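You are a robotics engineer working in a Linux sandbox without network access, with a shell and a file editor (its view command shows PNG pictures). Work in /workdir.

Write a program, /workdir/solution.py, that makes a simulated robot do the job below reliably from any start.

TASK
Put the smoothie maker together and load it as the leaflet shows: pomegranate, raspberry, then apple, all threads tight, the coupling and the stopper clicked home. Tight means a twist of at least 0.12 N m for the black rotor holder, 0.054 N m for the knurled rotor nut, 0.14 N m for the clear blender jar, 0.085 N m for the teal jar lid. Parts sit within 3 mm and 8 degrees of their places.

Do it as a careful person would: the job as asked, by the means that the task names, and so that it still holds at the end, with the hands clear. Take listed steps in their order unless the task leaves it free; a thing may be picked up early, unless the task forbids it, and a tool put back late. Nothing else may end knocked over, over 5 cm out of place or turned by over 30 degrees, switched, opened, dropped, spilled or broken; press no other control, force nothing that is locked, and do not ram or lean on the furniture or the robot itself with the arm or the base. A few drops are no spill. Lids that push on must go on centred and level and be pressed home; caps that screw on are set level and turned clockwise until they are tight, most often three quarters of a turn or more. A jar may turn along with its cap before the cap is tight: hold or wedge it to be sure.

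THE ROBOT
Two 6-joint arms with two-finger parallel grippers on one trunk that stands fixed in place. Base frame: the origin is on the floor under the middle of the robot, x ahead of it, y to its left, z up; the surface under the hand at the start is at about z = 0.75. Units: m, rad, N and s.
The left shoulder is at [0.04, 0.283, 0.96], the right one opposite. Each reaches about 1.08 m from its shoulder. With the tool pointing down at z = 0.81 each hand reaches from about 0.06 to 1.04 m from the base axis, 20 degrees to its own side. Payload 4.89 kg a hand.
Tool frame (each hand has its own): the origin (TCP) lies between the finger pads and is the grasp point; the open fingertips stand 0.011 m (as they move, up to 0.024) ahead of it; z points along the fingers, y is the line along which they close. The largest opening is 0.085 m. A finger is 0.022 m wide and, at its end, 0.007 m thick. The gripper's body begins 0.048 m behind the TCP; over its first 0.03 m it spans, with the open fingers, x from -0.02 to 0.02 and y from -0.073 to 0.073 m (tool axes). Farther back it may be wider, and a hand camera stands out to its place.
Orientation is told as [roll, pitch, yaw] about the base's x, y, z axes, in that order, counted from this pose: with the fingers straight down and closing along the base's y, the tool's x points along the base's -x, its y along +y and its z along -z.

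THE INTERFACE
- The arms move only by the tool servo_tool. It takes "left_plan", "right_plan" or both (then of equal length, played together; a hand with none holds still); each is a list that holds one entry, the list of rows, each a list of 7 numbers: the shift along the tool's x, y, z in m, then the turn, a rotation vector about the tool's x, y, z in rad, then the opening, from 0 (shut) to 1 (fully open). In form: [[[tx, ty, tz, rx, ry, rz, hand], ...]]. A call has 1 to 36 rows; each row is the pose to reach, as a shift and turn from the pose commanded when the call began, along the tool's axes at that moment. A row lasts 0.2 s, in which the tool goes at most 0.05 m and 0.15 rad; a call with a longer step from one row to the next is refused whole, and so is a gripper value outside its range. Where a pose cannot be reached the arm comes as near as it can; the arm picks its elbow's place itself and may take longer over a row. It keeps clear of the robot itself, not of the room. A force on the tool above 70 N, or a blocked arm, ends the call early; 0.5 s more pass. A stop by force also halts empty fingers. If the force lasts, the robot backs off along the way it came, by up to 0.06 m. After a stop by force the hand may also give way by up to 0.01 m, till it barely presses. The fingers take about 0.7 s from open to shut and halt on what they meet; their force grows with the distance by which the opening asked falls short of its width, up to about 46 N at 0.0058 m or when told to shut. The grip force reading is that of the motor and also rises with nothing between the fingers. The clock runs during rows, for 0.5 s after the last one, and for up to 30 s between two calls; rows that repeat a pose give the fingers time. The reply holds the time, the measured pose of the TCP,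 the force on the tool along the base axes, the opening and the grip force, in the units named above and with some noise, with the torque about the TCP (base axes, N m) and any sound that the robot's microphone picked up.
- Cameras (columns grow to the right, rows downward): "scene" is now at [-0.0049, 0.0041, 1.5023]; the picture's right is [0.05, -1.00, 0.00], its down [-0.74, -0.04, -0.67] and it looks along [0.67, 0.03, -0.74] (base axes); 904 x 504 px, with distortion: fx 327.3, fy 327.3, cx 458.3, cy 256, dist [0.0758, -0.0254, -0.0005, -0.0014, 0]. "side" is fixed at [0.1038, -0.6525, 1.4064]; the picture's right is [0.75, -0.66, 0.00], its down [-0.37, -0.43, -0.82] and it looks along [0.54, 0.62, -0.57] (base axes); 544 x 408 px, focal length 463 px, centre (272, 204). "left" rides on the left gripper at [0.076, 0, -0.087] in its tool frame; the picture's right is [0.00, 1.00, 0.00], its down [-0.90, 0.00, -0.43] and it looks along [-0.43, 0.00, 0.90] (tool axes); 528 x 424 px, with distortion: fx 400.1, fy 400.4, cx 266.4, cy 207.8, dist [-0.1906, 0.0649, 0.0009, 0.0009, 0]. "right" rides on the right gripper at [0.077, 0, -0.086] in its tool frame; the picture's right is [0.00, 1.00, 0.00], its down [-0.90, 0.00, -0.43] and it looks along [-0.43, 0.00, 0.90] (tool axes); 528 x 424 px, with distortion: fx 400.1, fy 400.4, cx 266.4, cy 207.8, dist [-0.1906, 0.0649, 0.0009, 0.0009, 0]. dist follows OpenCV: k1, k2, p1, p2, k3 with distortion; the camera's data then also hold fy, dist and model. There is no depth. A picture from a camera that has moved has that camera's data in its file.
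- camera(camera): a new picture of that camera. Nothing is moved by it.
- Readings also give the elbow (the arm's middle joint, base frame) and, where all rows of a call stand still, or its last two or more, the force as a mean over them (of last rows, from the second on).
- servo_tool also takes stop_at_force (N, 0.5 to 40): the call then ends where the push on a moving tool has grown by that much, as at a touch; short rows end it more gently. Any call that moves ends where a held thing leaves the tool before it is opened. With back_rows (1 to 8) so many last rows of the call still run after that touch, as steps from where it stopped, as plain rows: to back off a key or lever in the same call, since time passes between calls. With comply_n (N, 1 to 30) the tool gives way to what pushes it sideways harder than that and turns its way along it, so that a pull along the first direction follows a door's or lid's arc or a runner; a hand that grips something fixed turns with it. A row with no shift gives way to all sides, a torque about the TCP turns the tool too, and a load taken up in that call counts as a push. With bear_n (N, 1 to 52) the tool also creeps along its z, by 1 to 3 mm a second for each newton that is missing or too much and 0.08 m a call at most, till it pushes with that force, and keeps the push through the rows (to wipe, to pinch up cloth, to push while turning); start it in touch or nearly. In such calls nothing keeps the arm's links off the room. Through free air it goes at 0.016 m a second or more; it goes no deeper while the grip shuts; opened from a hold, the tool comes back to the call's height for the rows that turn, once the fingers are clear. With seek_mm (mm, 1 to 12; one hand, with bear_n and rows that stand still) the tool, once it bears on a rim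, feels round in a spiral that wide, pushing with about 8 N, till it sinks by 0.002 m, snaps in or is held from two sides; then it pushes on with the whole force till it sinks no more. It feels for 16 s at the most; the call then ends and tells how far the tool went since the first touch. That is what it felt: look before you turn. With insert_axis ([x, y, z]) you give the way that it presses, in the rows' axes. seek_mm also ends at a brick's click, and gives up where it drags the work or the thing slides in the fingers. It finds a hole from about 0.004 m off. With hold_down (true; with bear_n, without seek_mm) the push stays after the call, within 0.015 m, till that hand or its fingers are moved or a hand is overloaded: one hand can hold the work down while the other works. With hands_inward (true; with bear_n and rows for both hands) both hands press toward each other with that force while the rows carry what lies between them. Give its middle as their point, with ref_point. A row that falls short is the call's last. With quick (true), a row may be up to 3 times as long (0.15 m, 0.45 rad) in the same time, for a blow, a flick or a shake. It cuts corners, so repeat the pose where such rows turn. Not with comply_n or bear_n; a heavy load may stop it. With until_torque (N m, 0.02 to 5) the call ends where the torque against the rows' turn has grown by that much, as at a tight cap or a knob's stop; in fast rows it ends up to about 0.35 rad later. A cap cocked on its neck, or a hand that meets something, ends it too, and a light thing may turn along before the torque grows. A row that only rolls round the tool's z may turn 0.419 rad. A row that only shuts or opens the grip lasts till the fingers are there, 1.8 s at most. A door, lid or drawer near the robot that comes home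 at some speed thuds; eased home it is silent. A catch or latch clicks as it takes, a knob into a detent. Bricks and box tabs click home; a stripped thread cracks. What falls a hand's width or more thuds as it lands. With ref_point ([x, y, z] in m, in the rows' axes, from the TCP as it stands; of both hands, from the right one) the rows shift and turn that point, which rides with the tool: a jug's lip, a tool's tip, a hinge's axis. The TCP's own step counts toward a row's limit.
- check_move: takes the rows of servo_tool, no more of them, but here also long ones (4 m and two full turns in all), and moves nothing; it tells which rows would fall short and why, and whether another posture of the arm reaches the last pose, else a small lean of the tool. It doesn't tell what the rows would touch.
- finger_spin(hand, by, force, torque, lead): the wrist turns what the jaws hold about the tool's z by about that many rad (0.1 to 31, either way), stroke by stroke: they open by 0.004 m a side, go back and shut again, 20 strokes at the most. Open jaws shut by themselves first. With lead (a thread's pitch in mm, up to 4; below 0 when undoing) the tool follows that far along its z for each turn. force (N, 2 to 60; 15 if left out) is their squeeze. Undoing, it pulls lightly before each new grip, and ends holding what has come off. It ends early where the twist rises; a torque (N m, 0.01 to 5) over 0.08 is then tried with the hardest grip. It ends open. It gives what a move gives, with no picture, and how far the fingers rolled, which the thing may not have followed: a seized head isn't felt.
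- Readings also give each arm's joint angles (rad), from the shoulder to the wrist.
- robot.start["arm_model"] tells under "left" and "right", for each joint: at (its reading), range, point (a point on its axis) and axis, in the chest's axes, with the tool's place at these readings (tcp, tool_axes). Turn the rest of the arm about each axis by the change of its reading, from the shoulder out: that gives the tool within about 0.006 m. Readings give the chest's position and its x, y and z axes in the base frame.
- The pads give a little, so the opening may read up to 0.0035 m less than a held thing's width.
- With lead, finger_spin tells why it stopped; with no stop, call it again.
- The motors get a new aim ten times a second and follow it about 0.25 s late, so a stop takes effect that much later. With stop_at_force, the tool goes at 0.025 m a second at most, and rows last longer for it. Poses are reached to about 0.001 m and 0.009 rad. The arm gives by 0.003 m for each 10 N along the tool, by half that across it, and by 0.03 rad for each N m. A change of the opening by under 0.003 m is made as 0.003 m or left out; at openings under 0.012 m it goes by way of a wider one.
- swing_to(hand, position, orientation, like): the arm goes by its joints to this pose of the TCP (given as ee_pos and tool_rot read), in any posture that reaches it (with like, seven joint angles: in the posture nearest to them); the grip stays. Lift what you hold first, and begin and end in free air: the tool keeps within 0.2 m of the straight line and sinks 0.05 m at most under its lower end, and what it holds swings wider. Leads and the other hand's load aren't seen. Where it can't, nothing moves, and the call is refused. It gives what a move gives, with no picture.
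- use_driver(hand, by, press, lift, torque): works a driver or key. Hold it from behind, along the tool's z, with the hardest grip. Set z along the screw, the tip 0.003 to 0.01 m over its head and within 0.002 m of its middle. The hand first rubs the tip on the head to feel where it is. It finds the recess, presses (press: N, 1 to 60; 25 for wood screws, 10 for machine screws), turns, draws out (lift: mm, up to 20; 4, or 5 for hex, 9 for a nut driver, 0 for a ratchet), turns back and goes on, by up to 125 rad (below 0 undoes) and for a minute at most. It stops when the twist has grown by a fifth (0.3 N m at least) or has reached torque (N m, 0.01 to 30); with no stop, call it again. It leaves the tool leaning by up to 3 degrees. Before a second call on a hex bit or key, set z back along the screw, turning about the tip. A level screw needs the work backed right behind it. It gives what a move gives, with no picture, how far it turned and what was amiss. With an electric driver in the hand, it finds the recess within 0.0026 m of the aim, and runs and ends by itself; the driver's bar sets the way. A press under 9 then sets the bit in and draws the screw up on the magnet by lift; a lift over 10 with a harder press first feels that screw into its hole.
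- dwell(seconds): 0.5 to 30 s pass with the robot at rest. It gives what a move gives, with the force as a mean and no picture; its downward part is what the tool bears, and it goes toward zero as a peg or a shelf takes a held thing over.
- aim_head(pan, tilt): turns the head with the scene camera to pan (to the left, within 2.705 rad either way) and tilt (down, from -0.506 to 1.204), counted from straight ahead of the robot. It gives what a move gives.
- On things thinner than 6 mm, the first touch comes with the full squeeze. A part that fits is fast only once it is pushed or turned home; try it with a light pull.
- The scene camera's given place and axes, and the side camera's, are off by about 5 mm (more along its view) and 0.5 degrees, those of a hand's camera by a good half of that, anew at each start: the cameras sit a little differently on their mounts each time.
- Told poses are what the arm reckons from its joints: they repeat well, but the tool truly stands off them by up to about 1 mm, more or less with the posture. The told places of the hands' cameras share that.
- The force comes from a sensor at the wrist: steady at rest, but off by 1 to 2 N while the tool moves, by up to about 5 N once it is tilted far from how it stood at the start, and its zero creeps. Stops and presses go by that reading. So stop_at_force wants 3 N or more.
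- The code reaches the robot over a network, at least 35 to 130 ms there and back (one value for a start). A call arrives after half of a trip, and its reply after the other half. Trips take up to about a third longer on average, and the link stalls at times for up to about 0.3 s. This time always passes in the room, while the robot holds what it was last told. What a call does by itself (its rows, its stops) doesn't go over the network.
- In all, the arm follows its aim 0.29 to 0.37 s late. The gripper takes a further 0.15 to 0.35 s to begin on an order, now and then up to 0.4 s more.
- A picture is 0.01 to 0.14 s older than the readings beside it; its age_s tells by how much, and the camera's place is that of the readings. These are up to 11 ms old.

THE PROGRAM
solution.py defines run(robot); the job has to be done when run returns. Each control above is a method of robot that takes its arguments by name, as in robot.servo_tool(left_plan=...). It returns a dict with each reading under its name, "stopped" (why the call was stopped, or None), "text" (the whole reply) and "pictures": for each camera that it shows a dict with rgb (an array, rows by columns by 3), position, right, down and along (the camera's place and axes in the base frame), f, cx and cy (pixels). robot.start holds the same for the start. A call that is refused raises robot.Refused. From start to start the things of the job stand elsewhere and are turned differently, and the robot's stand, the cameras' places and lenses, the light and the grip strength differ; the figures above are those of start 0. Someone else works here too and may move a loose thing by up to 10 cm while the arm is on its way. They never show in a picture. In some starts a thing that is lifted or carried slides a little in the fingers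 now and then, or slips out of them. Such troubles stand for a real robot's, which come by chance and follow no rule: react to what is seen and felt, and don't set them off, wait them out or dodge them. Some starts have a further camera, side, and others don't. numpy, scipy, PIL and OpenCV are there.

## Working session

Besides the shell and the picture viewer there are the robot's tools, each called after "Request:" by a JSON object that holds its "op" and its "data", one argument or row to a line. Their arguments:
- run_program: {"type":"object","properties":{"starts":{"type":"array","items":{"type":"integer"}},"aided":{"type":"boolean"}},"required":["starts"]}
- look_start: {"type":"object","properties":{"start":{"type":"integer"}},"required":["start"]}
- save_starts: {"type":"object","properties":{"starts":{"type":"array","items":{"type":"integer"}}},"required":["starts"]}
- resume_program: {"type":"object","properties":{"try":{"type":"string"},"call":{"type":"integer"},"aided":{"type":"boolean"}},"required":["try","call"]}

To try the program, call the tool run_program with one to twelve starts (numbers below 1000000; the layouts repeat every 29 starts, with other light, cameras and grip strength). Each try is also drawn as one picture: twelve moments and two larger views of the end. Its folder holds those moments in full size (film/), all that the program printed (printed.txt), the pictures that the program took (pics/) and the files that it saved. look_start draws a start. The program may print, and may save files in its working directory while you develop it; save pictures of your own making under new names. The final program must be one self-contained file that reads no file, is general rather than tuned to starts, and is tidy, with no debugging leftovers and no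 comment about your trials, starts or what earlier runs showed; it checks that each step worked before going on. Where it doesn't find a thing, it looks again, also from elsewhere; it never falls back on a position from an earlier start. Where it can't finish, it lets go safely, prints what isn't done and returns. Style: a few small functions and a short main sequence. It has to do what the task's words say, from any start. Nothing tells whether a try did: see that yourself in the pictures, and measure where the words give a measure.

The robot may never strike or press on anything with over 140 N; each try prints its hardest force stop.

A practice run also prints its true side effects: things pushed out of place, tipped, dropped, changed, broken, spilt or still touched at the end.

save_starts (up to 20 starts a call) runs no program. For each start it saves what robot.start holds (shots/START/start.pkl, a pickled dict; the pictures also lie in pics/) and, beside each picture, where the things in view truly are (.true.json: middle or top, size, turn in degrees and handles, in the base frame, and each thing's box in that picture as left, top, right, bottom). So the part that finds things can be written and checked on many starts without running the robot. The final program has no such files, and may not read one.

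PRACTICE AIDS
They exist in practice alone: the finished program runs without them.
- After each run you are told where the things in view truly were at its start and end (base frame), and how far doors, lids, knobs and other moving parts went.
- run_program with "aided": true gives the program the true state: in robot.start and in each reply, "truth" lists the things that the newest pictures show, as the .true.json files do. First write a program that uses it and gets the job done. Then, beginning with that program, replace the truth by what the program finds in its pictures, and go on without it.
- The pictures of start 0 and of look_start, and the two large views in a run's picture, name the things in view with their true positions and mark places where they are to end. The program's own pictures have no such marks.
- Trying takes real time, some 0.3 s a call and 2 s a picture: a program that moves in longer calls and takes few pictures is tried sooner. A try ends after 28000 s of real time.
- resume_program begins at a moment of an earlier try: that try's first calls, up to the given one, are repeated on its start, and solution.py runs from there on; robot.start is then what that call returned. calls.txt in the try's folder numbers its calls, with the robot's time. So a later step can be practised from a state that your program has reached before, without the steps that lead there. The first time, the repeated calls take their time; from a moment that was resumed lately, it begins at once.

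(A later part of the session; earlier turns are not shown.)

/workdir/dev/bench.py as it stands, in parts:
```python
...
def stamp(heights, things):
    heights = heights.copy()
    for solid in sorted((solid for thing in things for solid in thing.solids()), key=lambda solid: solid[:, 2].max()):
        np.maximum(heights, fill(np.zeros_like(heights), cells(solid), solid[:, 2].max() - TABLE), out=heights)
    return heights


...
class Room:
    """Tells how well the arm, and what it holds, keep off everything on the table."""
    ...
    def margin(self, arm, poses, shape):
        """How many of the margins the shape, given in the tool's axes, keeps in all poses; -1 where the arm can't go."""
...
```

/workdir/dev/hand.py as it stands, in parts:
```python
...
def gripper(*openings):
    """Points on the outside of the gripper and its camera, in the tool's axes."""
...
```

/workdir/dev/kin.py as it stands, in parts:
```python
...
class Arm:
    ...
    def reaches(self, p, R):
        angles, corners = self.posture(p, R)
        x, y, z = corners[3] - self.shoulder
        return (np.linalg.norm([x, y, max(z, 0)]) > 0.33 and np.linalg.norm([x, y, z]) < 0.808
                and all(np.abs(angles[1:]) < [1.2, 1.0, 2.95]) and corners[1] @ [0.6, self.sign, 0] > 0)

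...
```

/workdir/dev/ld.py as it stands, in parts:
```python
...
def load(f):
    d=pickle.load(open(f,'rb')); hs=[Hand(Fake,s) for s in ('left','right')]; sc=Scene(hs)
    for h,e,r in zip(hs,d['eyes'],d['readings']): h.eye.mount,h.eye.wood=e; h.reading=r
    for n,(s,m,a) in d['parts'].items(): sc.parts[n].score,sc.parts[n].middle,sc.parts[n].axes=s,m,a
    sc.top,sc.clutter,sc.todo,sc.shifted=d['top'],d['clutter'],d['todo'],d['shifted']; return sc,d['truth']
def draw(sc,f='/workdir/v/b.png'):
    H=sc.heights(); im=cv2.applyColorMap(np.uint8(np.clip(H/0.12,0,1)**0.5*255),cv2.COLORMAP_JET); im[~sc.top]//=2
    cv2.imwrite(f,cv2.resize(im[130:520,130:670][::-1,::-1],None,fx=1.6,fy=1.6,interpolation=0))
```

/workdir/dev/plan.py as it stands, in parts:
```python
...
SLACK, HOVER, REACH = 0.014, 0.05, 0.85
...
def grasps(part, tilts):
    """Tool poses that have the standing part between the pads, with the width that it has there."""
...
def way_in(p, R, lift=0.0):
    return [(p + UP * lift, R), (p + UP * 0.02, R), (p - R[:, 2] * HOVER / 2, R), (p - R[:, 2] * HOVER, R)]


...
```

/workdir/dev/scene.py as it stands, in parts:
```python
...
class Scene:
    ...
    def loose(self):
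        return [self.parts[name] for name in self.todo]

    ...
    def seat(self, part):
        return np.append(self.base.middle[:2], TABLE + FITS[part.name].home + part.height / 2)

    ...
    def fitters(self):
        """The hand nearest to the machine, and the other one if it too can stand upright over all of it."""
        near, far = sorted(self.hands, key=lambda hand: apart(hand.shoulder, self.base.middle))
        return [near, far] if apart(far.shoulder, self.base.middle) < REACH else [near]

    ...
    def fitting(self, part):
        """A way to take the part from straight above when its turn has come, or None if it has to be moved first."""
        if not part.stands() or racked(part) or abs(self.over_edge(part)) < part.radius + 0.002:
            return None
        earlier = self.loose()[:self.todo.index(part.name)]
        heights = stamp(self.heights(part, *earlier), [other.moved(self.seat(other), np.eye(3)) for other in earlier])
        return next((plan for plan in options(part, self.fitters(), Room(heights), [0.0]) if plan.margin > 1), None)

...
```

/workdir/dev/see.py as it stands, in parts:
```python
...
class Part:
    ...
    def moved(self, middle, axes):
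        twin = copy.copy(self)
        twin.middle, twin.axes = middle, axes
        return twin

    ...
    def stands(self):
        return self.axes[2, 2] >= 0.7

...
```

```bash
cd /workdir && cat dev/job.py dev/tail.py
```

```text
from scene import *
#---
STROKE, CROSS = (2.6, -2.3), (1.0, -0.57)
# The opening of the fingers, the height over the table at which their tips must come to rest, and the push.
PROBES = {"coupling": (0.0, 0.0799, 47), "holder": (0.02, 0.1045, 5), "ring": (0.052, 0.0953, 6), "nut": (0.0, 0.1263, 5),
          "jar": (0.05, 0.2172, 5), "lid": (0.03, 0.2303, 5), "stopper": (0.0, 0.241, 47)}
STILL = [np.zeros(6)] * 4
TRIES = 4


def survey(scene):
    """Looks over the whole table from above, each hand on its side."""
    views = []
    for hand in scene.hands:
        hand.grip(0.085)
        for x, y in [(0.46, 0.31), *((x, 0.1) for x in (0.46, 0.62, 0.78, 0.92)), *((x, 0.31) for x in (0.92, 0.78, 0.62))]:
            roll, target = hand.roll(*hand.pose()), np.array([x + 0.06 * (x > 0.9), y * hand.sign, TABLE])
            poses = [pose for pose in gazes(np.array([x, y * hand.sign, 1.2]), target) if hand.reaches(*pose)]
            hand.go(*min(poses, key=lambda pose: abs(pose[1][0, 1]) + 0.1 * abs(hand.roll(*pose) - roll)))
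            views.append(hand.snap())
        hand.go(*hand.rest)
    if not scene.sightings:
        scene.acquaint(views)
    scene.learn(views)
    note("survey", *[f"{p.name[:4]} {p.score:.2f} {err(p, p.middle)}" for p in scene.parts.values()])  #dev


def tune(scene):
    """Has each hand look at a near part from three sides, which tells how its camera sits."""
    for hand in scene.hands:
        part = min((scene.parts[name] for name in ("coupling", "lid", "stopper", "holder")),
                   key=lambda part: abs(apart(part.middle, hand.shoulder) - 0.6))
        room = use(scene, hand)
        scene.sightings.append((copy.copy(part), [hand.look(room, part.middle, 0.2, roll) for roll in (2.1, 0.0, -2.1)]))
    calibrate([hand.eye for hand in scene.hands], scene.sightings)
    scene.tuned = True
    note("mounts", *[(hand.eye.mount * 1000).round(1) for hand in scene.hands])  #dev


def use(scene, hand):
    """Sends the other hands to rest, and gives the room in which this one moves."""
    room = scene.room()
    for other in scene.hands:
        if other is not hand and apart(other.pose()[0], other.rest[0]) > 0.02:
            other.travel(room, *other.rest)
    return room


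def close_in(scene, part, choose):
    """Brings a hand over the part, and again if it has been moved meanwhile. Gives the plan to take it, if there still is one."""
    plan = choose(part)
    for again in range(4):
        if plan is None:
            return None
        before = part.middle
        scene.locate(part, plan.hand.look(use(scene, plan.hand), before, 0.24, plan.hand.roll(plan.p, plan.R)))
        plan = choose(part)
        if plan is None:
            return None
        room = use(scene, plan.hand)
        plan.hand.grip(plan.width + SLACK)
        plan.hand.travel(room, *way_in(plan.p, plan.R)[-1])
        score, middle, _ = fit(part, [plan.hand.snap()], part.middle, [part.axes])
        note("hover", part.name, plan.hand.side, "m", plan.margin, "tilt", np.hypot(*plan.R[:2, 2]).round(2), "score %.2f" % score, mm(middle - part.middle), err(part, middle))  #dev
        if score > 0.35 * part.score and apart(middle, part.middle) < 0.006 or again and apart(before, part.middle) < 0.003:
            return plan
    raise Trouble(f"the {part.name} can't be made out")


def look_close(scene, part):
    if part.fallen and part.name in FACES:
        hand = min(scene.hands, key=lambda hand: apart(hand.shoulder, part.middle))
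        scene.examine(part, hand.look(use(scene, hand), part.middle, 0.15, hand.roll(*hand.pose())))


def grips(hand, part):
    return max(FITS[part.name].width - 0.007, 0.002) < hand.read("gripper_width") < FITS[part.name].width + 0.003


def take(part, plan, lift=0.02):
    """Goes in from over the part, grips it and lifts it."""
    hand = plan.hand
    hand.go(*way_in(plan.p, plan.R)[-1])
    G.hold.add(part.name)  #dev
    hand.touch(plan.p + plan.R[:, 2] * 0.003 * racked(part), 4 if racked(part) else 6)
    if np.linalg.norm(hand.pose()[0] - plan.p) > 0.0045:
        raise Trouble(f"the fingers met something beside the {part.name}")
    hand.grip(0)
    note("gripped", part.name, hand.read("gripper_width"), mm(hand.pose()[0] - plan.p))  #dev
    if grips(hand, part):
        hand.take_up(part, plan.p)
        hand.go(hand.pose()[0] + UP * lift, step=0.008)
    if not grips(hand, part):
        raise Trouble(f"the {part.name} is not in the grip")


def let_go(hand, middle):
    """Opens the fingers and draws the hand back from the part, which stays at middle."""
    part, (p, R) = hand.load, hand.pose()
    hand.grip(hand.read("gripper_width") + 0.011)
    hand.load, part.middle, part.axes = None, middle, R @ hand.axes
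    part.axes = swing(part.axes[:, 2], unit(part.axes[:, 2] * ([1, 1, 0] if part.lies() else UP))) @ part.axes
    hand.go(p - R[:, 2] * HOVER, step=0.02)


def put_down(scene, hand, p, R):
    hand.travel(scene.room(), p + UP * 0.02, R)
    hand.slid()  #dev
    hand.touch(p - UP * 0.012)
    middle = hand.pose()[0] + R @ hand.offset
    note("put", hand.load.name, mm(hand.pose()[0] - p))  #dev
    let_go(hand, np.append(middle[:2], (p + R @ hand.offset)[2]))
    scene.settle()


def make_room(scene, parts):
    """Moves parts to free places until each of these can be taken from straight above."""
    for _ in range(20):
        part = scene.next_errand(parts)
        if part is None:
            return
        plan = close_in(scene, part, scene.errand)
        if plan:
            scene.shifted.add(part.name)
            take(part, plan)
            put_down(scene, plan.hand, *plan.put)
            if part.stands():
                look_close(scene, part)
    raise Trouble("the parts can't be laid out")


def fetch(scene, part):
    """Gives the hand that has taken the part from straight above."""
    for _ in range(4):
        make_room(scene, [part])
        plan = close_in(scene, part, scene.fitting)
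        if plan:
            take(part, plan)
            return plan.hand
    raise Trouble(f"the {part.name} can't be taken")


def draw_nearer(scene):
    """Brings the base a little toward the robot if no hand could stand upright over the whole machine."""
    base = scene.base
    for _ in range(3):
        plan = scene.too_far() and close_in(scene, base, scene.base_grip)
        if plan:
            hand, way = plan.hand, (plan.hand.shoulder - base.middle) * [1, 1, 0]
            take(base, plan, 0.01)
            note("weight", hand.read("ft_force"), mm(hand.pose()[0] - plan.p))  #dev
            hand.touch(hand.pose()[0] + way - unit(way) * (REACH - 0.005), 25)
            hand.touch(hand.pose()[0] - UP * 0.012)
            let_go(hand, np.append(hand.pose()[0][:2], base.middle[2]))
            scene.settle()
            note("drawn", base.middle, apart(base.middle, hand.shoulder), hand.snap() and err(base, base.middle))  #dev


def aim(scene, hand, part):
    """Looks past the held part at its place; gives the pose that holds it there with its foot on the table's level."""
    mark, hang = scene.mark(), hand.offset[2] + part.height / 2
    height = max(mark.middle[2] + mark.height / 2 + 0.11, TABLE + scene.clearance(part) + hang + 0.007)
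    for _ in range(3):
        before, R = mark.middle, hand.plumb(mark.middle, STROKE[0])
        hand.travel(scene.room(), np.append(before[:2] - R[:2, 0] * (EYE[0] - max(mark.radius, 0.027)), height), R)
        scene.locate(mark, hand.snap())
        if scene.too_far() and apart(before, mark.middle) > 0.02:
            raise Trouble("the base has been moved out of reach")
        if apart(before, mark.middle) < 0.01:
            return hand.holding(np.append(scene.base.middle[:2], TABLE + part.height / 2), R @ hand.axes)
    raise Trouble(f"the place of the {part.name} can't be made out")


def set_on(scene, hand, part):
    """Lowers the part into its place, feeling for the way in where it meets a rim. Gives the torque of the free hand."""
    rim, rest = FITS[part.name].rim, FITS[part.name].rest
    p, R = aim(scene, hand, part)
    hand.go(p + UP * scene.clearance(part), R, step=0.02)
    if hand.slid():
        raise Trouble(f"the {part.name} has slid in the fingers")
    free = np.mean([hand.rest_torque() for _ in range(3 if FITS[part.name].twist else 1)])
    hand.touch(p + UP * (rim + 0.006))
    if (hand.pose()[0] - p)[2] < rim + 0.007:
        hand.steady(p + UP * (rim + 0.004), R)
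    if not hand.touch(p + UP * (rest - 0.007)):
        raise Trouble(f"the place of the {part.name} is not felt")
    note("set", part.name, hand.side, "foot %.4f" % (hand.pose()[0] - p)[2], mm(hand.pose()[0] - p)[:2], hand.read("ft_force"), free)  #dev
    if part.name == "ring":
        return free
    hand.rows(STILL * 2, bear_n=4)
    note("  bear", "foot %.4f" % (hand.pose()[0] - p)[2], hand.read("ft_force"))  #dev
    for width in (2.5, 5):
        if (hand.pose()[0] - p)[2] > min((rim + rest) / 2, rest + 0.003):
            hand.rows(STILL, bear_n=25 if part.name == "coupling" else 8, seek_mm=width)
            note("  seek", width, "foot %.4f" % (hand.pose()[0] - p)[2], mm(hand.pose()[0] - p)[:2], str(hand.reading["stopped"])[-70:-40])  #dev
    if (hand.pose()[0] - p)[2] > rest + 0.003:
        raise Trouble(f"the {part.name} doesn't go in")
    return free


def twist(hand, angle, step, **options):
    """Turns the held part clockwise about its own axis while pressing on it."""
    rows = [[0, 0, 0, 0, 0, step * (k + 1)] for k in range(min(round(angle / step), 36))]
    stopped = hand.rows(rows, bear_n=6, ref_point=[float(x) for x in hand.offset], **options)
    if stopped and "torque grew" not in stopped:
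        raise Trouble(f"the {hand.load.name} can't be turned: {stopped}")


def tighten(hand, goal, free):
    """Turns on in small steps as long as the thread resists; tells whether it has got tight."""
    twists = []
    while len(twists) < 3 or np.mean(twists[-3:]) > 0.4 * goal and hand.roll(*hand.pose()) > STROKE[1] - 0.55:
        twist(hand, 0.02, 0.02)
        twists.append(hand.read("wrist_torque")[2] - free)
        if twists[-1] > goal:
            again = [hand.rest_torque() - free for _ in range(2)]
            note("  tight?", np.array(twists).round(3), np.array(again).round(3), hand.roll(*hand.pose()).round(2), hand.pose()[0][2])  #dev
            if np.mean([twists[-1], *again]) > goal:
                return True
    note("  loose", np.array(twists), hand.roll(*hand.pose()).round(2), hand.pose()[0][2], hand.read("ft_force"))  #dev
    return False


def regrip(hand):
    """Lets go, turns the hand back to the start of a stroke and grips again."""
    p, R = hand.pose()
    back = STROKE[0] - hand.roll(p, R)
    hand.grip(hand.read("gripper_width") + 0.011)
    hand.rows([[0, 0, 0, 0, 0, -back * k / 14] for k in range(1, 15)])
    hand.go(p + R @ (hand.offset * [1, 1, 0]), turn(UP * back) @ swing(R[:, 2], -UP) @ R)
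    hand.offset[:2] = 0
    hand.grip(0)


def screw(hand, part, free):
    """Screws the part on, stroke by stroke, until it is tight."""
    goal, turned = FITS[part.name].twist, 0
    while turned < (55 if part.name == "nut" else 20):
        if hand.roll(*hand.pose()) < STROKE[1] + 0.3:
            regrip(hand)
        roll = hand.roll(*hand.pose())
        twist(hand, roll - STROKE[1], 0.07, until_torque=max(0.5 * goal, 0.05))
        if tighten(hand, goal, free):
            return
        turned += max(roll - hand.roll(*hand.pose()), 0.2)
    raise Trouble(f"the {part.name} doesn't get tight")


def probe(hand, part, R):
    """Presses on the part with the fingertips, and tells by their height whether it is home."""
    opening, top, push = PROBES[part.name]
    p = np.append(part.middle[:2], TABLE + top + fingertips(opening))
    hand.grip(opening)
    hand.go(p + UP * 0.035, R)
    hand.steady(p + UP * 0.018, R)
    hand.touch(p - UP * 0.004)
    first = hand.pose()[0][2] - p[2]  #dev
    hand.rows(STILL * 3, bear_n=push)
    proud = hand.pose()[0][2] - p[2]
    note("probe", part.name, "%.4f %.4f" % (first, proud), hand.read("ft_force"), extra(hand))  #dev
    hand.go(p + UP * 0.035, step=0.02)
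    return abs(proud) < (0.002 if part.name == "ring" else 0.0028) and (hand.clicked or part.name != "stopper")


def feel_axis(hand, ring):
    """Shuts the hand on the holder's flange, both ways across, which tells exactly where the ring belongs."""
    for roll in CROSS:
        p, R = np.append(ring.middle[:2], TABLE + 0.084 + fingertips(0.059)), hand.plumb(ring.middle, roll)
        hand.grip(0.074)
        hand.go(p + UP * 0.06, R)
        hand.go(p + UP * 0.025, R)
        hand.touch(p, 6)
        hand.grip(0)
        note("axis", hand.read("gripper_width"), mm((hand.pose()[0] - p) @ R[:, 1]), hand.read("ft_force"))  #dev
        ring.middle = ring.middle + R[:, 1] * ((hand.pose()[0] - p) @ R[:, 1])
        hand.grip(0.068)
        hand.go(p + UP * 0.06, step=0.02)


def level(hand, ring):
    """Pinches a ring that hangs askew on the holder's neck at its high side, which levels it, and lets it down again."""
    leans = [turn(upright(k * np.pi / 12)[:, 0] * 0.24) for k in range(24)]
    score, _, axes = fit(ring, [hand.snap()], ring.middle + UP * 0.0065, leans, 0.002)
    high = -unit(axes[:, 2] * [1, 1, 0])
    p = np.append((ring.middle + high * (ring.radius - FITS["ring"].width / 2))[:2], TABLE + 0.105 + fingertips(0))
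    R = min((upright(np.arctan2(high[0], -high[1]) + k * np.pi) for k in (0, 1)), key=lambda R: abs(hand.roll(p, R)))
    note("level", "%.2f" % score, high, tilt(ring), err(ring, ring.middle))  #dev
    hand.go(p + UP * 0.03, R)
    hand.grip(0.017)
    hand.touch(p + UP * 0.002)
    hand.steady(p, R)
    hand.grip(0)
    note("  pinch", hand.read("gripper_width"), mm(hand.pose()[0] - p), hand.read("ft_force"), hand.snap() and tilt(ring))  #dev
    hand.steady(p, R)
    hand.touch(p - UP * 0.004, 3)
    note("  down", hand.read("gripper_width"), mm(hand.pose()[0] - p), hand.read("ft_force"), hand.snap() and tilt(ring))  #dev
    hand.grip(0.017)
    hand.go(p + UP * 0.04, step=0.02)


def seen_home(scene, hand, part):
    """Whether the part is seen from above to lie in its place."""
    view = hand.look(scene.room(), part.middle, 0.2 + TABLE + FITS[part.name].rim - part.middle[2], hand.roll(*hand.pose()))
    score, middle, _ = fit(part, [view], part.middle, part.rests(False)[0])
    note("check", part.name, "%.2f" % score, mm(middle - part.middle), err(part, part.middle), tilt(part))  #dev
    return score > 0.25 and apart(middle, part.middle) < 0.008


def is_home(scene, hand, part):
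    """Checks the part that has just been let go, and helps it home where a press or a pinch can do that."""
    if part.name not in PROBES:
        return seen_home(scene, hand, part)
    if part.name != "ring":
        return any(probe(hand, part, hand.pose()[1]) for _ in range(2))
    for _ in range(8):
        feel_axis(hand, part)
        if all(probe(hand, part, hand.plumb(part.middle, roll)) for roll in CROSS[::-1]):
            return True
        level(hand, part)
    return False


def mount(scene, part):
    hand = fetch(scene, part)
    free = set_on(scene, hand, part)
    if FITS[part.name].twist:
        screw(hand, part, free)
    if part.name in PROBES:
        p, R = hand.pose()
        scene.base.middle[:2] = (p + R @ hand.offset)[:2]
    let_go(hand, scene.seat(part))
    if not is_home(scene, hand, part):
        raise Trouble(f"the {part.name} is not home")
    scene.todo.remove(part.name)
    done(scene, part)  #dev


def withdraw(scene, hand):
    """Puts down what the hand still holds, or lets go of it where it is fast; takes the hand up and out of the way."""
    part = hand.load
    if part in scene.loose() and grips(hand, part) and not hand.touch(hand.pose()[0] + UP * 0.03, 8):
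        p, R = hand.pose()
        carried = part.moved(p + R @ hand.offset, R @ hand.axes)
        for p, R, _ in itertools.islice(placings(carried, Plan(hand, p, R, FITS[part.name].width), scene.room(), scene.spots(carried)), 1):
            put_down(scene, hand, p, R)
    else:
        if part:
            hand.load, part.fallen = None, True
        hand.grip(hand.opening or hand.read("gripper_width") + 0.011)
        p, R = hand.pose()
        hand.line(p - R[:, 2] * HOVER * (p[2] < 1.04), step=0.02)
    hand.go(*hand.raised(*hand.pose(), hand.rest[0][2]))
    hand.go(*hand.rest)


def prepare(scene):
    if restore(scene): return  #dev
    for hand in scene.hands:
        withdraw(scene, hand)
    survey(scene)
    if not scene.tuned:
        tune(scene)
    for part in scene.loose():
        look_close(scene, part)
    draw_nearer(scene)
    make_room(scene, scene.loose())
    done(scene, None)  #dev


def run(robot):
    robot = Log(robot)  #dev
    scene, troubles = Scene([Hand(robot, side) for side in ("left", "right")]), collections.Counter()
    while scene.todo and troubles[scene.todo[0]] < TRIES:
        try:
            prepare(scene)
            for part in scene.loose():
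                mount(scene, part)
        except (Trouble, robot.Refused) as trouble:
            print("Trouble:", trouble)
            troubles[scene.todo[0]] += 1
            dump(scene, trouble)  #dev
    for hand in scene.hands:
        with contextlib.suppress(Trouble, robot.Refused):
            withdraw(scene, hand)
    print("Not done: " + ", ".join(scene.todo) if scene.todo else "The smoothie maker is put together and loaded.")


# ---- development only ----
KEY={'base':'motor base','ring':'sealing ring','rotor':'steel rotor','pomegranate':'pomegranate puck','raspberry':'raspberry puck','apple':'apple puck','coupling':'coupling','holder':'holder','nut':'rotor nut','jar':'blender jar','lid':'jar lid','stopper':'stopper','plate':'white plate','board':'drying board'}
class G: seen={}; hold=set(); truth={}; notes=None; n=0; t=0; pic=0
def note(*a):
    G.notes.write(f'[{G.n} t{G.t:.0f} p{G.pic}] '+' '.join(str(x.round(4).tolist()).replace(' ','') if isinstance(x,np.ndarray) else ('%.3f'%x if isinstance(x,float) else str(x)) for x in a)+'\n')
def mm(v): return (np.asarray(v)*1000).round(1)
def true(part): return np.array(G.truth[part.name]['centre']) if part.name in G.truth else np.full(3,np.nan)
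def tilt(part): return G.truth.get(part.name,{}).get('tilt')
def err(part,middle): return 'e'+str(mm(middle-true(part)).tolist()).replace(' ','') if part.name in G.truth else ''
def said(rep): return [l[:170] for l in rep['text'].split('\n') if not l.startswith(('left','right','chest','head','t:'))] or ''
def extra(hand): return said(hand.reading)
def done(scene,part): note('DONE',part and part.name); save(scene); G.hold={p.name for p in scene.stack()[1:]}
def held(hand,tag):
    p,R=hand.pose(); note(tag,hand.load.name,'true',mm(R.T@(true(hand.load)-p)-hand.offset),'tilt',tilt(hand.load),'w',hand.read('gripper_width'))
STATE=None
def restore(scene):
    import pickle,zlib,base64
    if not STATE or scene.tuned: return False
    scene.tuned=scene.sightings=True
    d=pickle.loads(zlib.decompress(base64.b64decode(STATE))); G.n,G.pic,G.truth=d['n'],0,d['truth']
    for h,e,o in zip(scene.hands,d['eyes'],d['openings']): (h.eye.mount,h.eye.wood),h.opening=e,o
    for n,(s,m,a) in d['parts'].items(): scene.parts[n].score,scene.parts[n].middle,scene.parts[n].axes=s,m,a
    scene.top,scene.clutter,scene.todo,scene.shifted=d['top'],d['clutter'],d['todo'],d['shifted']
    for h in scene.hands: h.reading=h.robot.dwell(seconds=0.5)
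    return True
class Log:
    def __init__(s,r): s._r=r; s.start=r.start; s.Refused=r.Refused; s.f=open('log.txt','w',buffering=1); G.notes=open('notes.txt','w',buffering=1); G.truth={}; G.n=0; G.pic=0
    def __getattr__(s,name):
        fn=getattr(s._r,name)
        def call(**kw):
            rep=fn(**kw); G.n+=1; G.pic+=name=='camera'
            for t in rep.get('truth') or []:
                for k,n in KEY.items():
                    if n in t['name']:
                        if k in G.truth and k not in G.hold and np.linalg.norm(np.subtract(t['centre'],G.truth[k]['centre']))>0.0016: note('MOVED',k,mm(np.subtract(t['centre'],G.truth[k]['centre'])),'tilt',t['tilt'],'last seen',G.seen.get(k),'at',t['centre'])
                        G.truth[k]=t; G.seen[k]=G.n
            hs=[h for h in ('left','right') if h+'_plan' in kw or kw.get('hand')==h]
            o=' '.join(f'{k}={v}' for k,v in kw.items() if not k.endswith('_plan') and k!='ref_point')
            ln=f'{G.n} {name[:6]} {o} '
            if 't' in rep:
                G.t=rep['t']; ln+=f"t{rep['t']} "
                for h in hs:
                    if h+'_plan' in kw: ln+=f"n{len(kw[h+'_plan'][0])} g{kw[h+'_plan'][0][-1][6]*85:.0f} "
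                    ln+=f"{h[0].upper()} {rep[h+'_ee_pos']} {rep[h+'_tool_rot']} F{rep[h+'_ft_force']} T{rep[h+'_wrist_torque']} w{rep[h+'_gripper_width']} ".replace(', ',',')
                ln+=str(said(rep))
                if 'heard' in rep['text'] or (rep['stopped'] and 'asked' not in rep['stopped']): note('>>',said(rep))
            s.f.write(ln+'\n'); return rep
        return call
def dump(scene,trouble):
    import traceback
    note('TROUBLE',trouble,[f.name for f in traceback.extract_tb(trouble.__traceback__)][1:]); save(scene)
def save(scene):
    import pickle
    pickle.dump(dict(n=G.n,openings=[h.opening for h in scene.hands],parts={n:(p.score,p.middle,p.axes) for n,p in scene.parts.items()},top=scene.top,clutter=scene.clutter,todo=scene.todo,shifted=scene.shifted,truth=G.truth,eyes=[(h.eye.mount,h.eye.wood) for h in scene.hands],readings=[{k:v for k,v in h.reading.items() if k!='pictures'} for h in scene.hands]),open(f'scene{G.n}.pkl','wb'))
```

```bash
cd /workdir && cat dev/see.py; cat nn.sh; cat dev/ld.py; cat dev/t11.py; cat dev/x4.py; ls runs | tail -20
```

```text
from kin import *
#---
# Middle and half-width of each colour as (brightness, redness, yellowness), relative to the table's wood.
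COLOURS = {
    "wood": ((-0.1, 0.0, 0.0), (1.0, 0.05, 0.13)),
    "timber": ((-0.2, 0.0, 0.08), (1.1, 0.06, 0.2)),
    "neutral": ((0.1, 0.0, -0.25), (0.9, 0.12, 0.12)),
    "white": ((0.4, 0.0, -0.24), (0.55, 0.12, 0.11)),
    "steel": ((-0.4, 0.0, -0.27), (0.6, 0.1, 0.12)),
    "black": ((-1.3, 0.0, -0.29), (0.85, 0.15, 0.17)),
    "glass": ((0.0, -0.1, -0.13), (0.8, 0.07, 0.14)),
    "orange": ((-0.4, 0.13, 0.65), (1.0, 0.3, 0.36)),
    "teal": ((-0.3, -0.8, -0.23), (1.2, 0.55, 0.25)),
    "pink": ((-0.4, 1.15, -0.52), (0.7, 0.65, 0.3)),
    "red": ((-1.1, 0.95, -0.33), (0.65, 0.6, 0.25)),
    "cream": ((0.1, -0.1, 0.03), (0.7, 0.06, 0.2)),
}
# Radius and height of the round edges by which a fitted part shows where the machine's axis is.
RIMS = {"holder": [(0.008, 0.038), (0.025, 0.038), (0.0294, 0.025)], "ring": [(0.0294, 0.005), (0.025, 0.0135), (0.008, 0.0135)],
        "jar": [(0.0294, 0.122), (0.0255, 0.122)], "lid": [(0.0295, 0.021), (0.0095, 0.021)]}
# For the parts whose outline doesn't tell which way up they are: the radius of a circle that is plain on one face and marked
# on the other, the least contrast of the marking, and whether that is on the top (bits of fruit) or below (a bore, a step).
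FACES = {"coupling": (0.004, 0.5, False), "nut": (0.003, 0.2, False), "lid": (0.019, 0.11, False), "stopper": (0.0093, 0.05, False),
         "pomegranate": (0.01, 0.125, True), "raspberry": (0.01, 0.07, True), "apple": (0.01, 0.04, True)}
OVER = np.diag([1.0, -1.0, -1.0])


def drum(radius, low, high):
    angle = np.arange(32) * np.pi / 16
    return np.array([(radius * np.cos(a), radius * np.sin(a), z) for a in angle for z in (low, high)])


def block(x, y, low, high):
    return np.array(list(itertools.product((-x, x), (-y, y), (low, high))))


def housing():
    corners = drum(0.026, 0.0, 0.064)
    return corners + np.sign(corners.round(6)) * [1, 1, 0] * (0.029 - 0.09 * corners[:, 2:])


class Part:
    """A thing on the table: convex pieces of known colour, and where its middle is and how it lies."""

    def __init__(self, name, pieces, top=None, turns=1, floors=(0.0,), leans=(np.pi / 2,), lone=False):
        corners = np.vstack([points for _, points in pieces])
        self.name, self.turns, self.floors, self.leans, self.lone = name, turns, floors, leans, lone
        self.radius, self.height = corners[:, 1].max(), corners[:, 2].max()
        self.pieces, self.top = ([(colour, points - UP * self.height / 2) for colour, points in p] for p in (pieces, top or pieces))
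        self.score, self.middle, self.axes, self.fallen = 0.0, None, np.eye(3), False

    def solids(self):
        return [points @ self.axes.T + self.middle for colour, points in self.pieces if colour]

    def moved(self, middle, axes):
        twin = copy.copy(self)
        twin.middle, twin.axes = middle, axes
        return twin

    def heading(self):
        x, y, _ = self.axes[:, 2 if self.lies() else 0]
        return np.arctan2(y, x)

    def corners(self):
        return np.vstack([points for _, points in self.pieces])

    def lies(self):
        return abs(self.axes[2, 2]) < 0.7

    def stands(self):
        return self.axes[2, 2] >= 0.7

    def foot(self):
        return self.middle[2] - (self.radius if self.lies() else self.height / 2)

    def rests(self, lying):
        """The attitudes and the heights of the middle in which it can come to rest."""
        if lying:
            return [turn(UP * k * np.pi / 12) @ turn([0, lean, 0]) for lean in self.leans for k in range(24)], [TABLE + self.radius]
        return [turn(UP * k * np.pi / 12) for k in range(self.turns)], [TABLE + floor + self.height / 2 for floor in self.floors]


def kit():
    puck, plate = drum(0.023, 0, 0.026), (0.0, 0.007)
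    return {part.name: part for part in [
        Part("base", [("neutral", housing()), ("neutral", drum(0.035, 0.06, 0.076))], turns=6, leans=()),
        Part("coupling", [("orange", drum(0.0102, 0, 0.014))]),
        Part("holder", [("black", drum(0.0294, 0, 0.025)), ("black", drum(0.024, 0, 0.038)), ("black", drum(0.002, 0, 0.055))]),
        Part("ring", [("pink", drum(0.0294, 0, 0.005)), (None, drum(0.0228, 0.003, 0.003))], floors=(0.016, 0.0), leans=()),
        Part("rotor", [("steel", drum(0.0065, 0, 0.01)), ("steel", block(0.02, 0.002, 0.003, 0.007)),
                       ("steel", block(0.002, 0.02, 0.003, 0.007))], turns=6, floors=(0.016, 0.0), leans=(), lone=True),
        Part("nut", [("steel", drum(0.0104, 0, 0.012))], lone=True),
        Part("jar", [("teal", drum(0.0294, 0, 0.014)), ("glass", drum(0.0285, 0.014, 0.122))],
             top=[("white", drum(0.0294, 0.118, 0.122)), (None, drum(0.0255, 0.121, 0.121))]),
        Part("pomegranate", [("red", puck)], floors=plate),
        Part("raspberry", [("pink", puck)], floors=plate),
        Part("apple", [("cream", puck)], floors=plate),
        Part("lid", [("teal", drum(0.0255, 0, 0.007)), ("teal", drum(0.0295, 0.007, 0.021))]),
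        Part("stopper", [("white", drum(0.0095, 0, 0.007)), ("white", drum(0.0125, 0.007, 0.018))], leans=(np.pi / 2, 1.05), lone=True),
        Part("plate", [("white", block(0.12, 0.0425, 0, 0.007))], turns=12),
        Part("board", [("timber", block(0.088, 0.04, 0, 0.007))]),
    ]}


class Eye:
    """What is learnt about a hand's camera: how it sits on its mount, and how the table looks in it."""

    def __init__(self):
        self.mount, self.wood = np.zeros(6), np.zeros(3)

    def balance(self, views):
        tones = np.vstack([view.tones[::4, ::4].reshape(-1, 3) for view in views])
        self.wood = np.median(tones[(np.abs(tones - [5.0, 0.0, 0.32]) < [1.0, 0.15, 0.2]).all(1)], axis=0)


class View:
    def __init__(self, picture, eye):
        self.eye, self.lens = eye, picture
        self.position = np.array(picture["position"])
        self.axes = np.array([picture["right"], picture["down"], picture["along"]])
        r, g, b = cv2.split(np.log(cv2.GaussianBlur(picture["rgb"].astype(np.float32), (0, 0), 0.8) + 8))
        self.tones = np.dstack([(r + g + b) / 3, r - g - 0.6 * (g - b), g - b])

    def project(self, points):
        q = (points - self.position) @ self.axes.T @ turn(self.eye.mount[3:]) - self.eye.mount[:3]
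        xy = np.clip(q[..., :2] / np.maximum(q[..., 2:], 1e-3), -1.2, 1.2)
        k1, k2, p1, p2 = self.lens["dist"][:4]
        r2 = (xy ** 2).sum(-1, keepdims=True)
        xy = xy * (1 + k1 * r2 + k2 * r2 ** 2 + 2 * xy @ [[p2], [p1]]) + r2 * [p2, p1]
        return xy * [self.lens["f"], self.lens["fy"]] + [self.lens["cx"], self.lens["cy"]]

    def shows(self, pixels, margin=0):
        """Whether these pixels lie in the picture and clear of the open fingers."""
        rows, columns = self.tones.shape[:2]
        aside = np.abs(pixels[..., 0] - columns / 2) + margin
        low = pixels[..., 1] + margin
        return (aside < columns / 2) & (pixels[..., 1] > margin) & (low < np.where(aside < 125, rows, 270))

    def likeness(self, colour, window=np.s_[:]):
        middle, width = np.float32(COLOURS[colour])
        off = (((self.tones[window] - np.float32(self.eye.wood) - middle) / width) ** 2).sum(-1)
        return 1 / (1 + off ** 3)

    def grain(self):
        """The run of the edges at each pixel, whichever of their sides is the brighter."""
        x, y = (cv2.Sobel(self.tones, -1, *order) for order in ((1, 0), (0, 1)))
        return np.dstack([(x * x - y * y).sum(-1), (2 * x * y).sum(-1)]) / ((x * x + y * y).sum(-1, keepdims=True) + 0.06)

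    def drift(self, later, pixels):
        """By how many pixels the edges round these pixels have shifted in a later picture."""
        mask = np.zeros(self.tones.shape[:2], np.float32)
        for pixel in np.int32(pixels).tolist():
            cv2.circle(mask, pixel, 7, 1, -1)
        score = cv2.matchTemplate(later.grain(), (self.grain() * mask[..., None])[40:-40, 40:-40], cv2.TM_CCORR)
        return np.linalg.norm(np.subtract(np.unravel_index(score.argmax(), score.shape), 40))

    def contrast(self, centres, radius):
        """How much the picture changes across level circles, at points all round each."""
        circles = (centres + drum(radius + gap, 0, 0)[::2] for gap in (-0.0005, 0.0005))
        inner, outer = (cv2.remap(self.tones, np.float32(self.project(circle)), None, cv2.INTER_LINEAR) for circle in circles)
        return np.linalg.norm(outer - inner, axis=-1)

    def stencils(self, pieces, centre):
        """The outline of the pieces per colour, about their centre: positive inside, negative just outside."""
        pieces = [(colour, self.project(points + centre) - self.project(centre)) for colour, points in pieces]
        band = int(1.6 / np.linalg.norm(centre - self.position)) + 2
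        half = int(min(max(np.abs(outline).max() for _, outline in pieces), 250)) + band + 2
        masks = {colour: np.zeros((2 * half + 1,) * 2, np.uint8) for colour, _ in pieces if colour}
        for colour, outline in pieces:
            fill(masks[colour or pieces[0][0]], outline + half, 255 if colour else 0)
        for colour, mask in masks.items():
            inside = np.float32(mask) / 255
            around = grow(inside, band) - inside
            yield colour, cv2.GaussianBlur(inside / max(inside.sum(), 1) - around / max(around.sum(), 1), (0, 0), 1.2)

    def agreement(self, part, spots, axes, typical):
        """How well the picture shows the part with its middle at each spot, and whether it could show it."""
        facing = axes[:, 2] @ unit(self.position - typical) > 0.7
        pieces = [(colour, points @ axes.T) for colour, points in (part.top if facing else part.pieces)]
        rise = UP * pieces[0][1][:, 2].mean()
        pixels = self.project(spots + rise)
        seen = self.shows(pixels, min(250 * part.radius / np.linalg.norm(typical - self.position), 30))
        if not seen.any():
            return np.zeros(seen.shape), seen
        stencils = list(self.stencils([(colour, points - rise) for colour, points in pieces], typical + rise))
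        half = len(stencils[0][1]) // 2 + 2
        left, top, right, bottom = np.int32([*np.maximum(pixels[seen].min(0) - half, 0), *pixels[seen].max(0) + half])
        window = np.s_[top:bottom, left:right]
        score = np.mean([cv2.filter2D(self.likeness(colour, window), -1, stencil) for colour, stencil in stencils], 0)
        if part.lone and typical[2] < TABLE + 0.025:
            score = np.sqrt(score.clip(0) * cv2.filter2D(self.likeness("timber", window), -1, -stencils[0][1]).clip(0))
        return sample(score, pixels - [left, top]) * seen, seen


def fill(image, points, value):
    smooth = cv2.LINE_AA if image.dtype == np.uint8 else cv2.LINE_8
    return cv2.fillConvexPoly(image, cv2.convexHull(np.int32(np.round(points * 16))), value, smooth, 4)


def grow(image, radius, how=cv2.MORPH_DILATE):
    return cv2.morphologyEx(image, how, cv2.getStructuringElement(cv2.MORPH_ELLIPSE, (2 * radius + 1,) * 2))


def sample(image, pixels):
    return ndimage.map_coordinates(image, [pixels[..., 1], pixels[..., 0]], order=1)


def lattice(middle, reach, step):
    x, y = (np.arange(-r, r + step / 2, step) for r in np.broadcast_to(reach, 2))
    return middle + np.stack(np.meshgrid(x, y, 0.0, indexing="ij"), -1)[:, :, 0]


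def evidence(part, views, spots, axes, typical=None):
    """The mean agreement of the views that could show the part; what few of many views cover counts less."""
    scores, seen = zip(*(view.agreement(part, spots, axes, np.append(view.position[:2], spots[0, 0, 2]) if typical is None else typical)
                         for view in views))
    return np.sum(scores, 0) / (np.sum(seen, 0) + (0.4 if len(views) > 4 else 1e-6))


def best(found):
    return max(found, key=lambda option: option[0])


def fit(part, views, guess, attitudes, reach=0.012):
    """The best score, middle and axes of the part near a guess."""
    spots = lattice(guess, reach, reach / 40)
    scores = [evidence(part, views, spots, axes, guess) for axes in attitudes]
    return best((score.max(), spots.reshape(-1, 3)[score.argmax()], axes) for score, axes in zip(scores, attitudes))


def refine(part, views, guess, axes):
    """As fit, and with the turn about the vertical found to a degree or two where that matters."""
    score, guess, axes = fit(part, views, guess, [axes])
    for step in (0.09, 0.03) if part.turns > 1 or abs(axes[2, 2]) < 0.7 else ():
        score, guess, axes = fit(part, views, guess, [turn(UP * k * step) @ axes for k in (-1, 0, 1)], 0.008)
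    return score, guess, axes


def trace(view, guess, rims):
    """How well, and with which centre near a guess, level circles of (radius, height over it) lie on the edges in the picture."""
    spots = lattice(guess, 0.01, 0.0004).reshape(-1, 1, 3)
    score = np.mean([np.tanh(view.contrast(spots + UP * z, radius) / 0.25).mean(-1) for radius, z in rims], 0)
    return score.max(), spots[score.argmax(), 0]


def upside_down(part, view):
    radius, least, on_top = FACES[part.name]
    spots = lattice(part.middle + UP * part.height / 2, 0.002, 0.0004).reshape(-1, 1, 3)
    note("face", part.name, "%.3f" % np.median(view.contrast(spots, radius), -1).max(), least)  #dev
    return (np.median(view.contrast(spots, radius), -1).max() > least) != on_top


def search(part, views, lying, taken=(), around=None):
    """The best score, middle and axes of the part around a place, or anywhere on the table, away from the things taken."""
    attitudes, heights = part.rests(lying)
    found = []
    for z in heights if around is None else around[2:]:
        spots = lattice(np.array([0.75, 0.0, z]), (0.45, 0.55), 0.004) if around is None else lattice(around, 0.12, 0.003)
        score = np.max([evidence(part, views, spots, axes) for axes in attitudes[::2]], 0)
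        for other in taken:
            score[apart(spots, other.middle) < other.radius + 0.008] = 0
        peaks = np.flatnonzero(score == ndimage.maximum_filter(score, 13))
        found += [fit(part, views, guess, attitudes) for guess in spots.reshape(-1, 3)[peaks[np.argsort(-score.flat[peaks])[:3]]]]
    return refine(part, views, *best(found)[1:])


def calibrate(eyes, sightings):
    """Finds how the cameras sit on their mounts from (part, views) pairs: all views must put a part in one place."""
    marks = []
    for k, (part, views) in enumerate(sightings):
        for view in views:
            score, middle, _ = fit(part, [view], part.middle, [part.axes], 0.016)
            marks += [(k, view, view.project(middle))] * int(score > 0.35)
    places = np.array([part.middle for part, _ in sightings])
    loose = np.array([[0.05, 0.05, 0.004 if len(part.floors) > 1 else 0.0003] for part, _ in sightings])
    spread = np.concatenate([np.tile(np.repeat([0.003, 0.006], 3), len(eyes)), loose.ravel()])

    def misses(x):
        values = x * spread
        for eye, mount in zip(eyes, values[:6 * len(eyes)].reshape(-1, 6)):
            eye.mount = mount
        shifted = places + values[6 * len(eyes):].reshape(-1, 3)
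        return np.concatenate([x] + [(view.project(shifted[k]) - pixel) / 0.7 for k, view, pixel in marks])

    misses(optimize.least_squares(misses, np.zeros(len(spread)), loss="soft_l1").x)
#!/bin/bash
# nn.sh run start pattern
grep -E "${3:-.}" runs/$1_start$2/notes.txt | grep -v -E "${4:-tighten}" | cut -c1-${5:-175}
import sys,pickle,types,importlib.util
sys.path.insert(0,'/workdir/dev')
from job import *
import builtins,scene as _s,job as _j
class Fake:
    start={}
def load(f):
    d=pickle.load(open(f,'rb')); hs=[Hand(Fake,s) for s in ('left','right')]; sc=Scene(hs)
    for h,e,r in zip(hs,d['eyes'],d['readings']): h.eye.mount,h.eye.wood=e; h.reading=r
    for n,(s,m,a) in d['parts'].items(): sc.parts[n].score,sc.parts[n].middle,sc.parts[n].axes=s,m,a
    sc.top,sc.clutter,sc.todo,sc.shifted=d['top'],d['clutter'],d['todo'],d['shifted']; return sc,d['truth']
def draw(sc,f='/workdir/v/b.png'):
    H=sc.heights(); im=cv2.applyColorMap(np.uint8(np.clip(H/0.12,0,1)**0.5*255),cv2.COLORMAP_JET); im[~sc.top]//=2
    cv2.imwrite(f,cv2.resize(im[130:520,130:670][::-1,::-1],None,fx=1.6,fy=1.6,interpolation=0))
from ld import *
import time
for f in sys.argv[1:]:
  for name in ['coupling','nut','stopper','lid','raspberry','apple','jar','holder']:
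    sc,truth=load(f); part=sc.parts[name]
    if name=='holder': part.axes=turn([0,np.pi/2,0]); part.middle[2]=TABLE+part.radius
    else: part.axes=turn([np.pi,0,0])@part.axes
    out=name
    for stage in range(4):
        if part.stands(): break
        t=time.time(); plan=sc.errand(part)
        if plan is None: out+=' NONE %.0fs'%(time.time()-t); break
        p,R=plan.put; off=plan.R.T@(part.middle-plan.p); ax=plan.R.T@part.axes
        part.middle,part.axes=p+R@off,R@ax; drop=part.foot()-TABLE; sc.settle()
        out+=' | %s m%d tilt %.2f->%.2f drop %.1f at %s %.1fs'%(plan.hand.side[0],plan.margin,np.arccos(min(1,-plan.R[2,2])),np.arccos(min(1,-R[2,2])),drop*1000,part.middle[:2].round(2),time.time()-t)
    print(out)

_aim=aim; DROPPED=set(); RNG=np.random.default_rng()
def aim(scene,hand,part):
    if part.name not in DROPPED:
        DROPPED.add(part.name); p,R=hand.pose(); a=RNG.uniform(0,6.28)
        hand.go(p+UP*RNG.uniform(.08,.2)); p,R=hand.pose()
        Q=turn(np.array([np.cos(a),np.sin(a),0])*RNG.uniform(0,.45))@R
        if hand.reaches(p,Q): hand.go(p,Q)
        hand.opening=float(hand.read('gripper_width'))+.01; hand.rows([np.zeros(6)]*8); hand.snap()
        note('DROP',part.name,'h %.2f'%(p[2]-TABLE),'tilt',tilt(part),mm(true(part)-p))
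        raise Trouble('dropped for practice')
    return _aim(scene,hand,part)
054_start2
054_start23
054_start24
054_start28
054_start4
054_start6
055_start14
056_start14
057_start14
058_start14
059_start11
059_start2
059_start28
059_start4
059_start7
059_start9
060_start16
060_start20
060_start3
060_start7
```

View /workdir/start0/pics/000_scene.png

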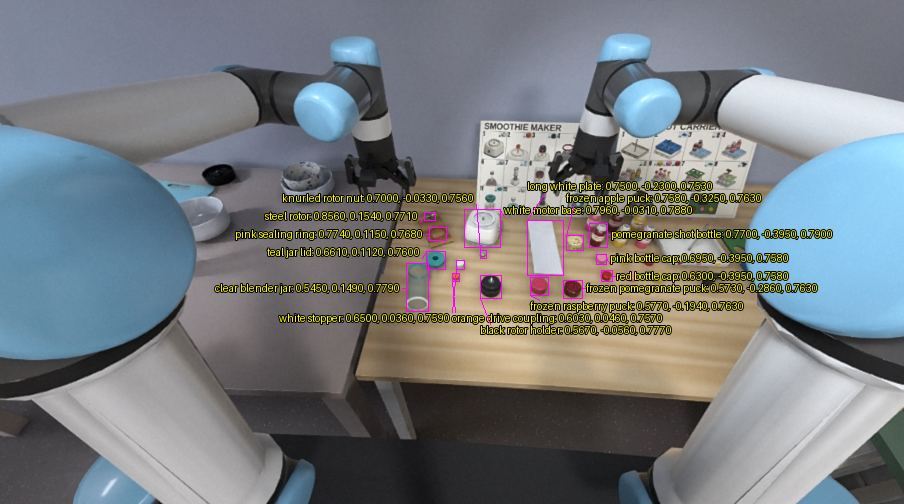

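```bash
cd /workdir && ls runs/060_start16 | head -30; ./nn.sh 060 16 "put|TROUBLE|hover|DONE" | head -40; cat > dev/t17.py <<'E'
from ld import *
sc,truth=load(sys.argv[1])
print(sc.todo, sc.shifted, [h.side for h in sc.fitters()])
for p in sc.parts.values(): print(p.name,p.middle.round(3),p.stands())
for p in sc.loose(): print(p.name, bool(sc.fitting(p)))
part=sc.parts['jar']
earlier = sc.loose()[:sc.todo.index(part.name)]
heights = stamp(sc.heights(part, *earlier), [other.moved(sc.seat(other), np.eye(3)) for other in earlier])
room=Room(heights)
for (p,R,w) in grasps(part,[0.0]):
    print([ (h.reaches(p,R), room.margin(h,way_in(p,R),gripper(w,w+SLACK))) for h in sc.fitters()], p.round(3))
draw(sc)
E
cd dev && python3 t17.py ../runs/060_start16/scene504.pkl
```

```text
calls.txt
film
film.png
log.txt
notes.txt
pics
printed.txt
scene504.pkl
scene624.pkl
scene696.pkl
scene715.pkl
scene805.pkl
scene839.pkl
solution.py
[75 t186 p24] hover ring left m 4 tilt 0.500 score 0.49 [-0.6,-0.9,0.0] e[0.2,-1.4,0.5]
[85 t203 p26] put ring [0.1,-0.8,-4.1]
[97 t228 p28] hover pomegranate right m 4 tilt 0.000 score 0.66 [-0.6,-1.8,0.0] e[0.4,-0.8,0.0]
[107 t244 p30] put pomegranate [-0.3,-0.1,0.3]
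[121 t272 p32] hover raspberry left m 4 tilt 0.000 score 0.82 [-0.9,0.9,0.0] e[-0.6,0.6,0.0]
[131 t288 p34] put raspberry [0.6,-0.1,0.2]
[144 t314 p36] hover apple right m 4 tilt 0.000 score 0.67 [0.6,-0.3,0.0] e[1.2,0.4,0.0]
[154 t329 p38] put apple [0.2,0.1,2.9]
[168 t356 p40] hover lid left m 4 tilt 0.180 score 0.82 [-0.6,0.0,0.0] e[-0.1,-0.6,0.5]
[178 t372 p42] put lid [0.3,-0.4,0.6]
[189 t392 p44] hover jar left m 4 tilt 0.580 score 0.13 [-4.8,5.4,0.0] e[-5.0,6.2,0.4]
[198 t408 p46] hover jar left m 4 tilt 0.580 score 0.15 [-6.9,8.7,0.0] e[-6.8,9.2,0.4]
[208 t428 p48] put jar [0.1,-0.3,-0.9]
[219 t445 p50] hover jar left m 4 tilt 0.180 score 0.58 [-0.6,0.0,0.0] e[-0.3,-0.8,0.0]
[229 t460 p52] put jar [-0.0,-0.5,0.2]
[240 t474 p54] hover jar left m 4 tilt 0.180 score 0.59 [-0.6,0.3,0.0] e[-0.8,-0.8,-0.0]
[250 t488 p56] put jar [0.6,0.7,0.7]
[261 t503 p58] hover jar left m 4 tilt 0.180 score 0.61 [-0.9,0.0,0.0] e[-0.3,-1.1,-0.0]
[271 t517 p60] put jar [0.2,0.2,0.2]
[282 t532 p62] hover jar left m 4 tilt 0.180 score 0.53 [-0.3,0.3,0.0] e[-0.8,-0.0,-0.0]
[292 t546 p64] put jar [0.3,0.3,-0.1]
[303 t561 p66] hover jar left m 4 tilt 0.180 score 0.63 [-0.3,0.3,0.0] e[0.1,-0.4,0.0]
[313 t575 p68] put jar [0.1,-0.3,0.5]
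[324 t589 p70] hover jar left m 4 tilt 0.180 score 0.63 [-0.3,0.0,0.0] e[-0.6,-0.1,-0.0]
[334 t604 p72] put jar [0.1,-0.0,0.3]
[345 t618 p74] hover jar left m 4 tilt 0.180 score 0.60 [-0.3,0.3,0.0] e[-0.5,-0.2,-0.0]
[355 t632 p76] put jar [-0.0,0.2,0.8]
[366 t647 p78] hover jar left m 4 tilt 0.180 score 0.61 [0.0,0.6,0.0] e[-0.6,-0.2,0.0]
[376 t661 p80] put jar [0.5,-0.3,0.7]
[387 t676 p82] hover jar left m 4 tilt 0.180 score 0.63 [-0.3,0.0,0.0] e[-0.0,-0.1,-0.0]
[397 t690 p84] put jar [-0.0,-0.1,0.5]
[408 t705 p86] hover jar left m 4 tilt 0.180 score 0.63 [-0.3,0.3,0.0] e[0.0,-0.9,0.0]
[418 t719 p88] put jar [0.2,-0.4,0.7]
[429 t734 p90] hover jar left m 4 tilt 0.180 score 0.55 [0.0,0.3,0.0] e[-0.2,-0.4,-0.0]
[439 t748 p92] put jar [0.2,0.3,0.2]
[450 t763 p94] hover jar left m 4 tilt 0.180 score 0.62 [-0.6,0.3,0.0] e[-0.5,-0.7,-0.0]
[460 t777 p96] put jar [-0.1,-0.0,0.0]
[471 t792 p98] hover jar left m 4 tilt 0.180 score 0.59 [-0.3,0.3,0.0] e[0.2,-0.4,0.0]
[481 t806 p100] put jar [0.1,0.7,0.0]
[492 t820 p102] hover jar left m 4 tilt 0.180 score 0.63 [-0.3,0.3,0.0] e[0.2,0.1,-0.0]
['coupling', 'holder', 'ring', 'rotor', 'nut', 'jar', 'pomegranate', 'raspberry', 'apple', 'lid', 'stopper'] {'jar', 'lid', 'apple', 'raspberry', 'pomegranate', 'ring'} ['left']
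base [0.776 0.048 0.788] True
coupling [0.595 0.073 0.757] True
holder [0.893 0.187 0.778] True
ring [0.76  0.199 0.752] True
rotor [0.854 0.316 0.771] True
nut [0.653 0.193 0.756] True
jar [0.461 0.32  0.811] True
pomegranate [ 0.62  -0.16   0.763] True
raspberry [ 0.62  -0.02   0.763] True
apple [ 0.54  -0.08   0.763] True
lid [0.56 0.26 0.76] True
stopper [0.667 0.083 0.759] True
plate [ 0.814 -0.073  0.754] True
board [0.808 0.314 0.754] True
coupling True
holder True
ring True
rotor True
nut True
jar False
pomegranate True
raspberry True
apple True
lid True
stopper True
[(np.False_, -1)] [0.461 0.32  0.866]
[(np.False_, -1)] [0.461 0.32  0.866]
[(np.False_, -1)] [0.461 0.32  0.866]
[(np.False_, -1)] [0.461 0.32  0.866]
[(np.False_, -1)] [0.461 0.32  0.866]
[(np.False_, -1)] [0.461 0.32  0.866]
[(np.False_, -1)] [0.461 0.32  0.866]
[(np.False_, -1)] [0.461 0.32  0.866]
[(np.False_, -1)] [0.461 0.32  0.866]
[(np.False_, -1)] [0.461 0.32  0.866]
[(np.False_, -1)] [0.461 0.32  0.866]
[(np.False_, -1)] [0.461 0.32  0.866]
[(np.False_, -1)] [0.461 0.32  0.866]
[(np.False_, -1)] [0.461 0.32  0.866]
[(np.False_, -1)] [0.461 0.32  0.866]
[(np.False_, -1)] [0.461 0.32  0.866]
[(np.False_, -1)] [0.461 0.32  0.866]
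[(np.False_, -1)] [0.461 0.32  0.866]
[(np.False_, -1)] [0.461 0.32  0.866]
[(np.False_, -1)] [0.461 0.32  0.866]
[(np.False_, -1)] [0.461 0.32  0.866]
[(np.False_, -1)] [0.461 0.32  0.866]
[(np.False_, -1)] [0.461 0.32  0.866]
[(np.False_, -1)] [0.461 0.32  0.866]
```

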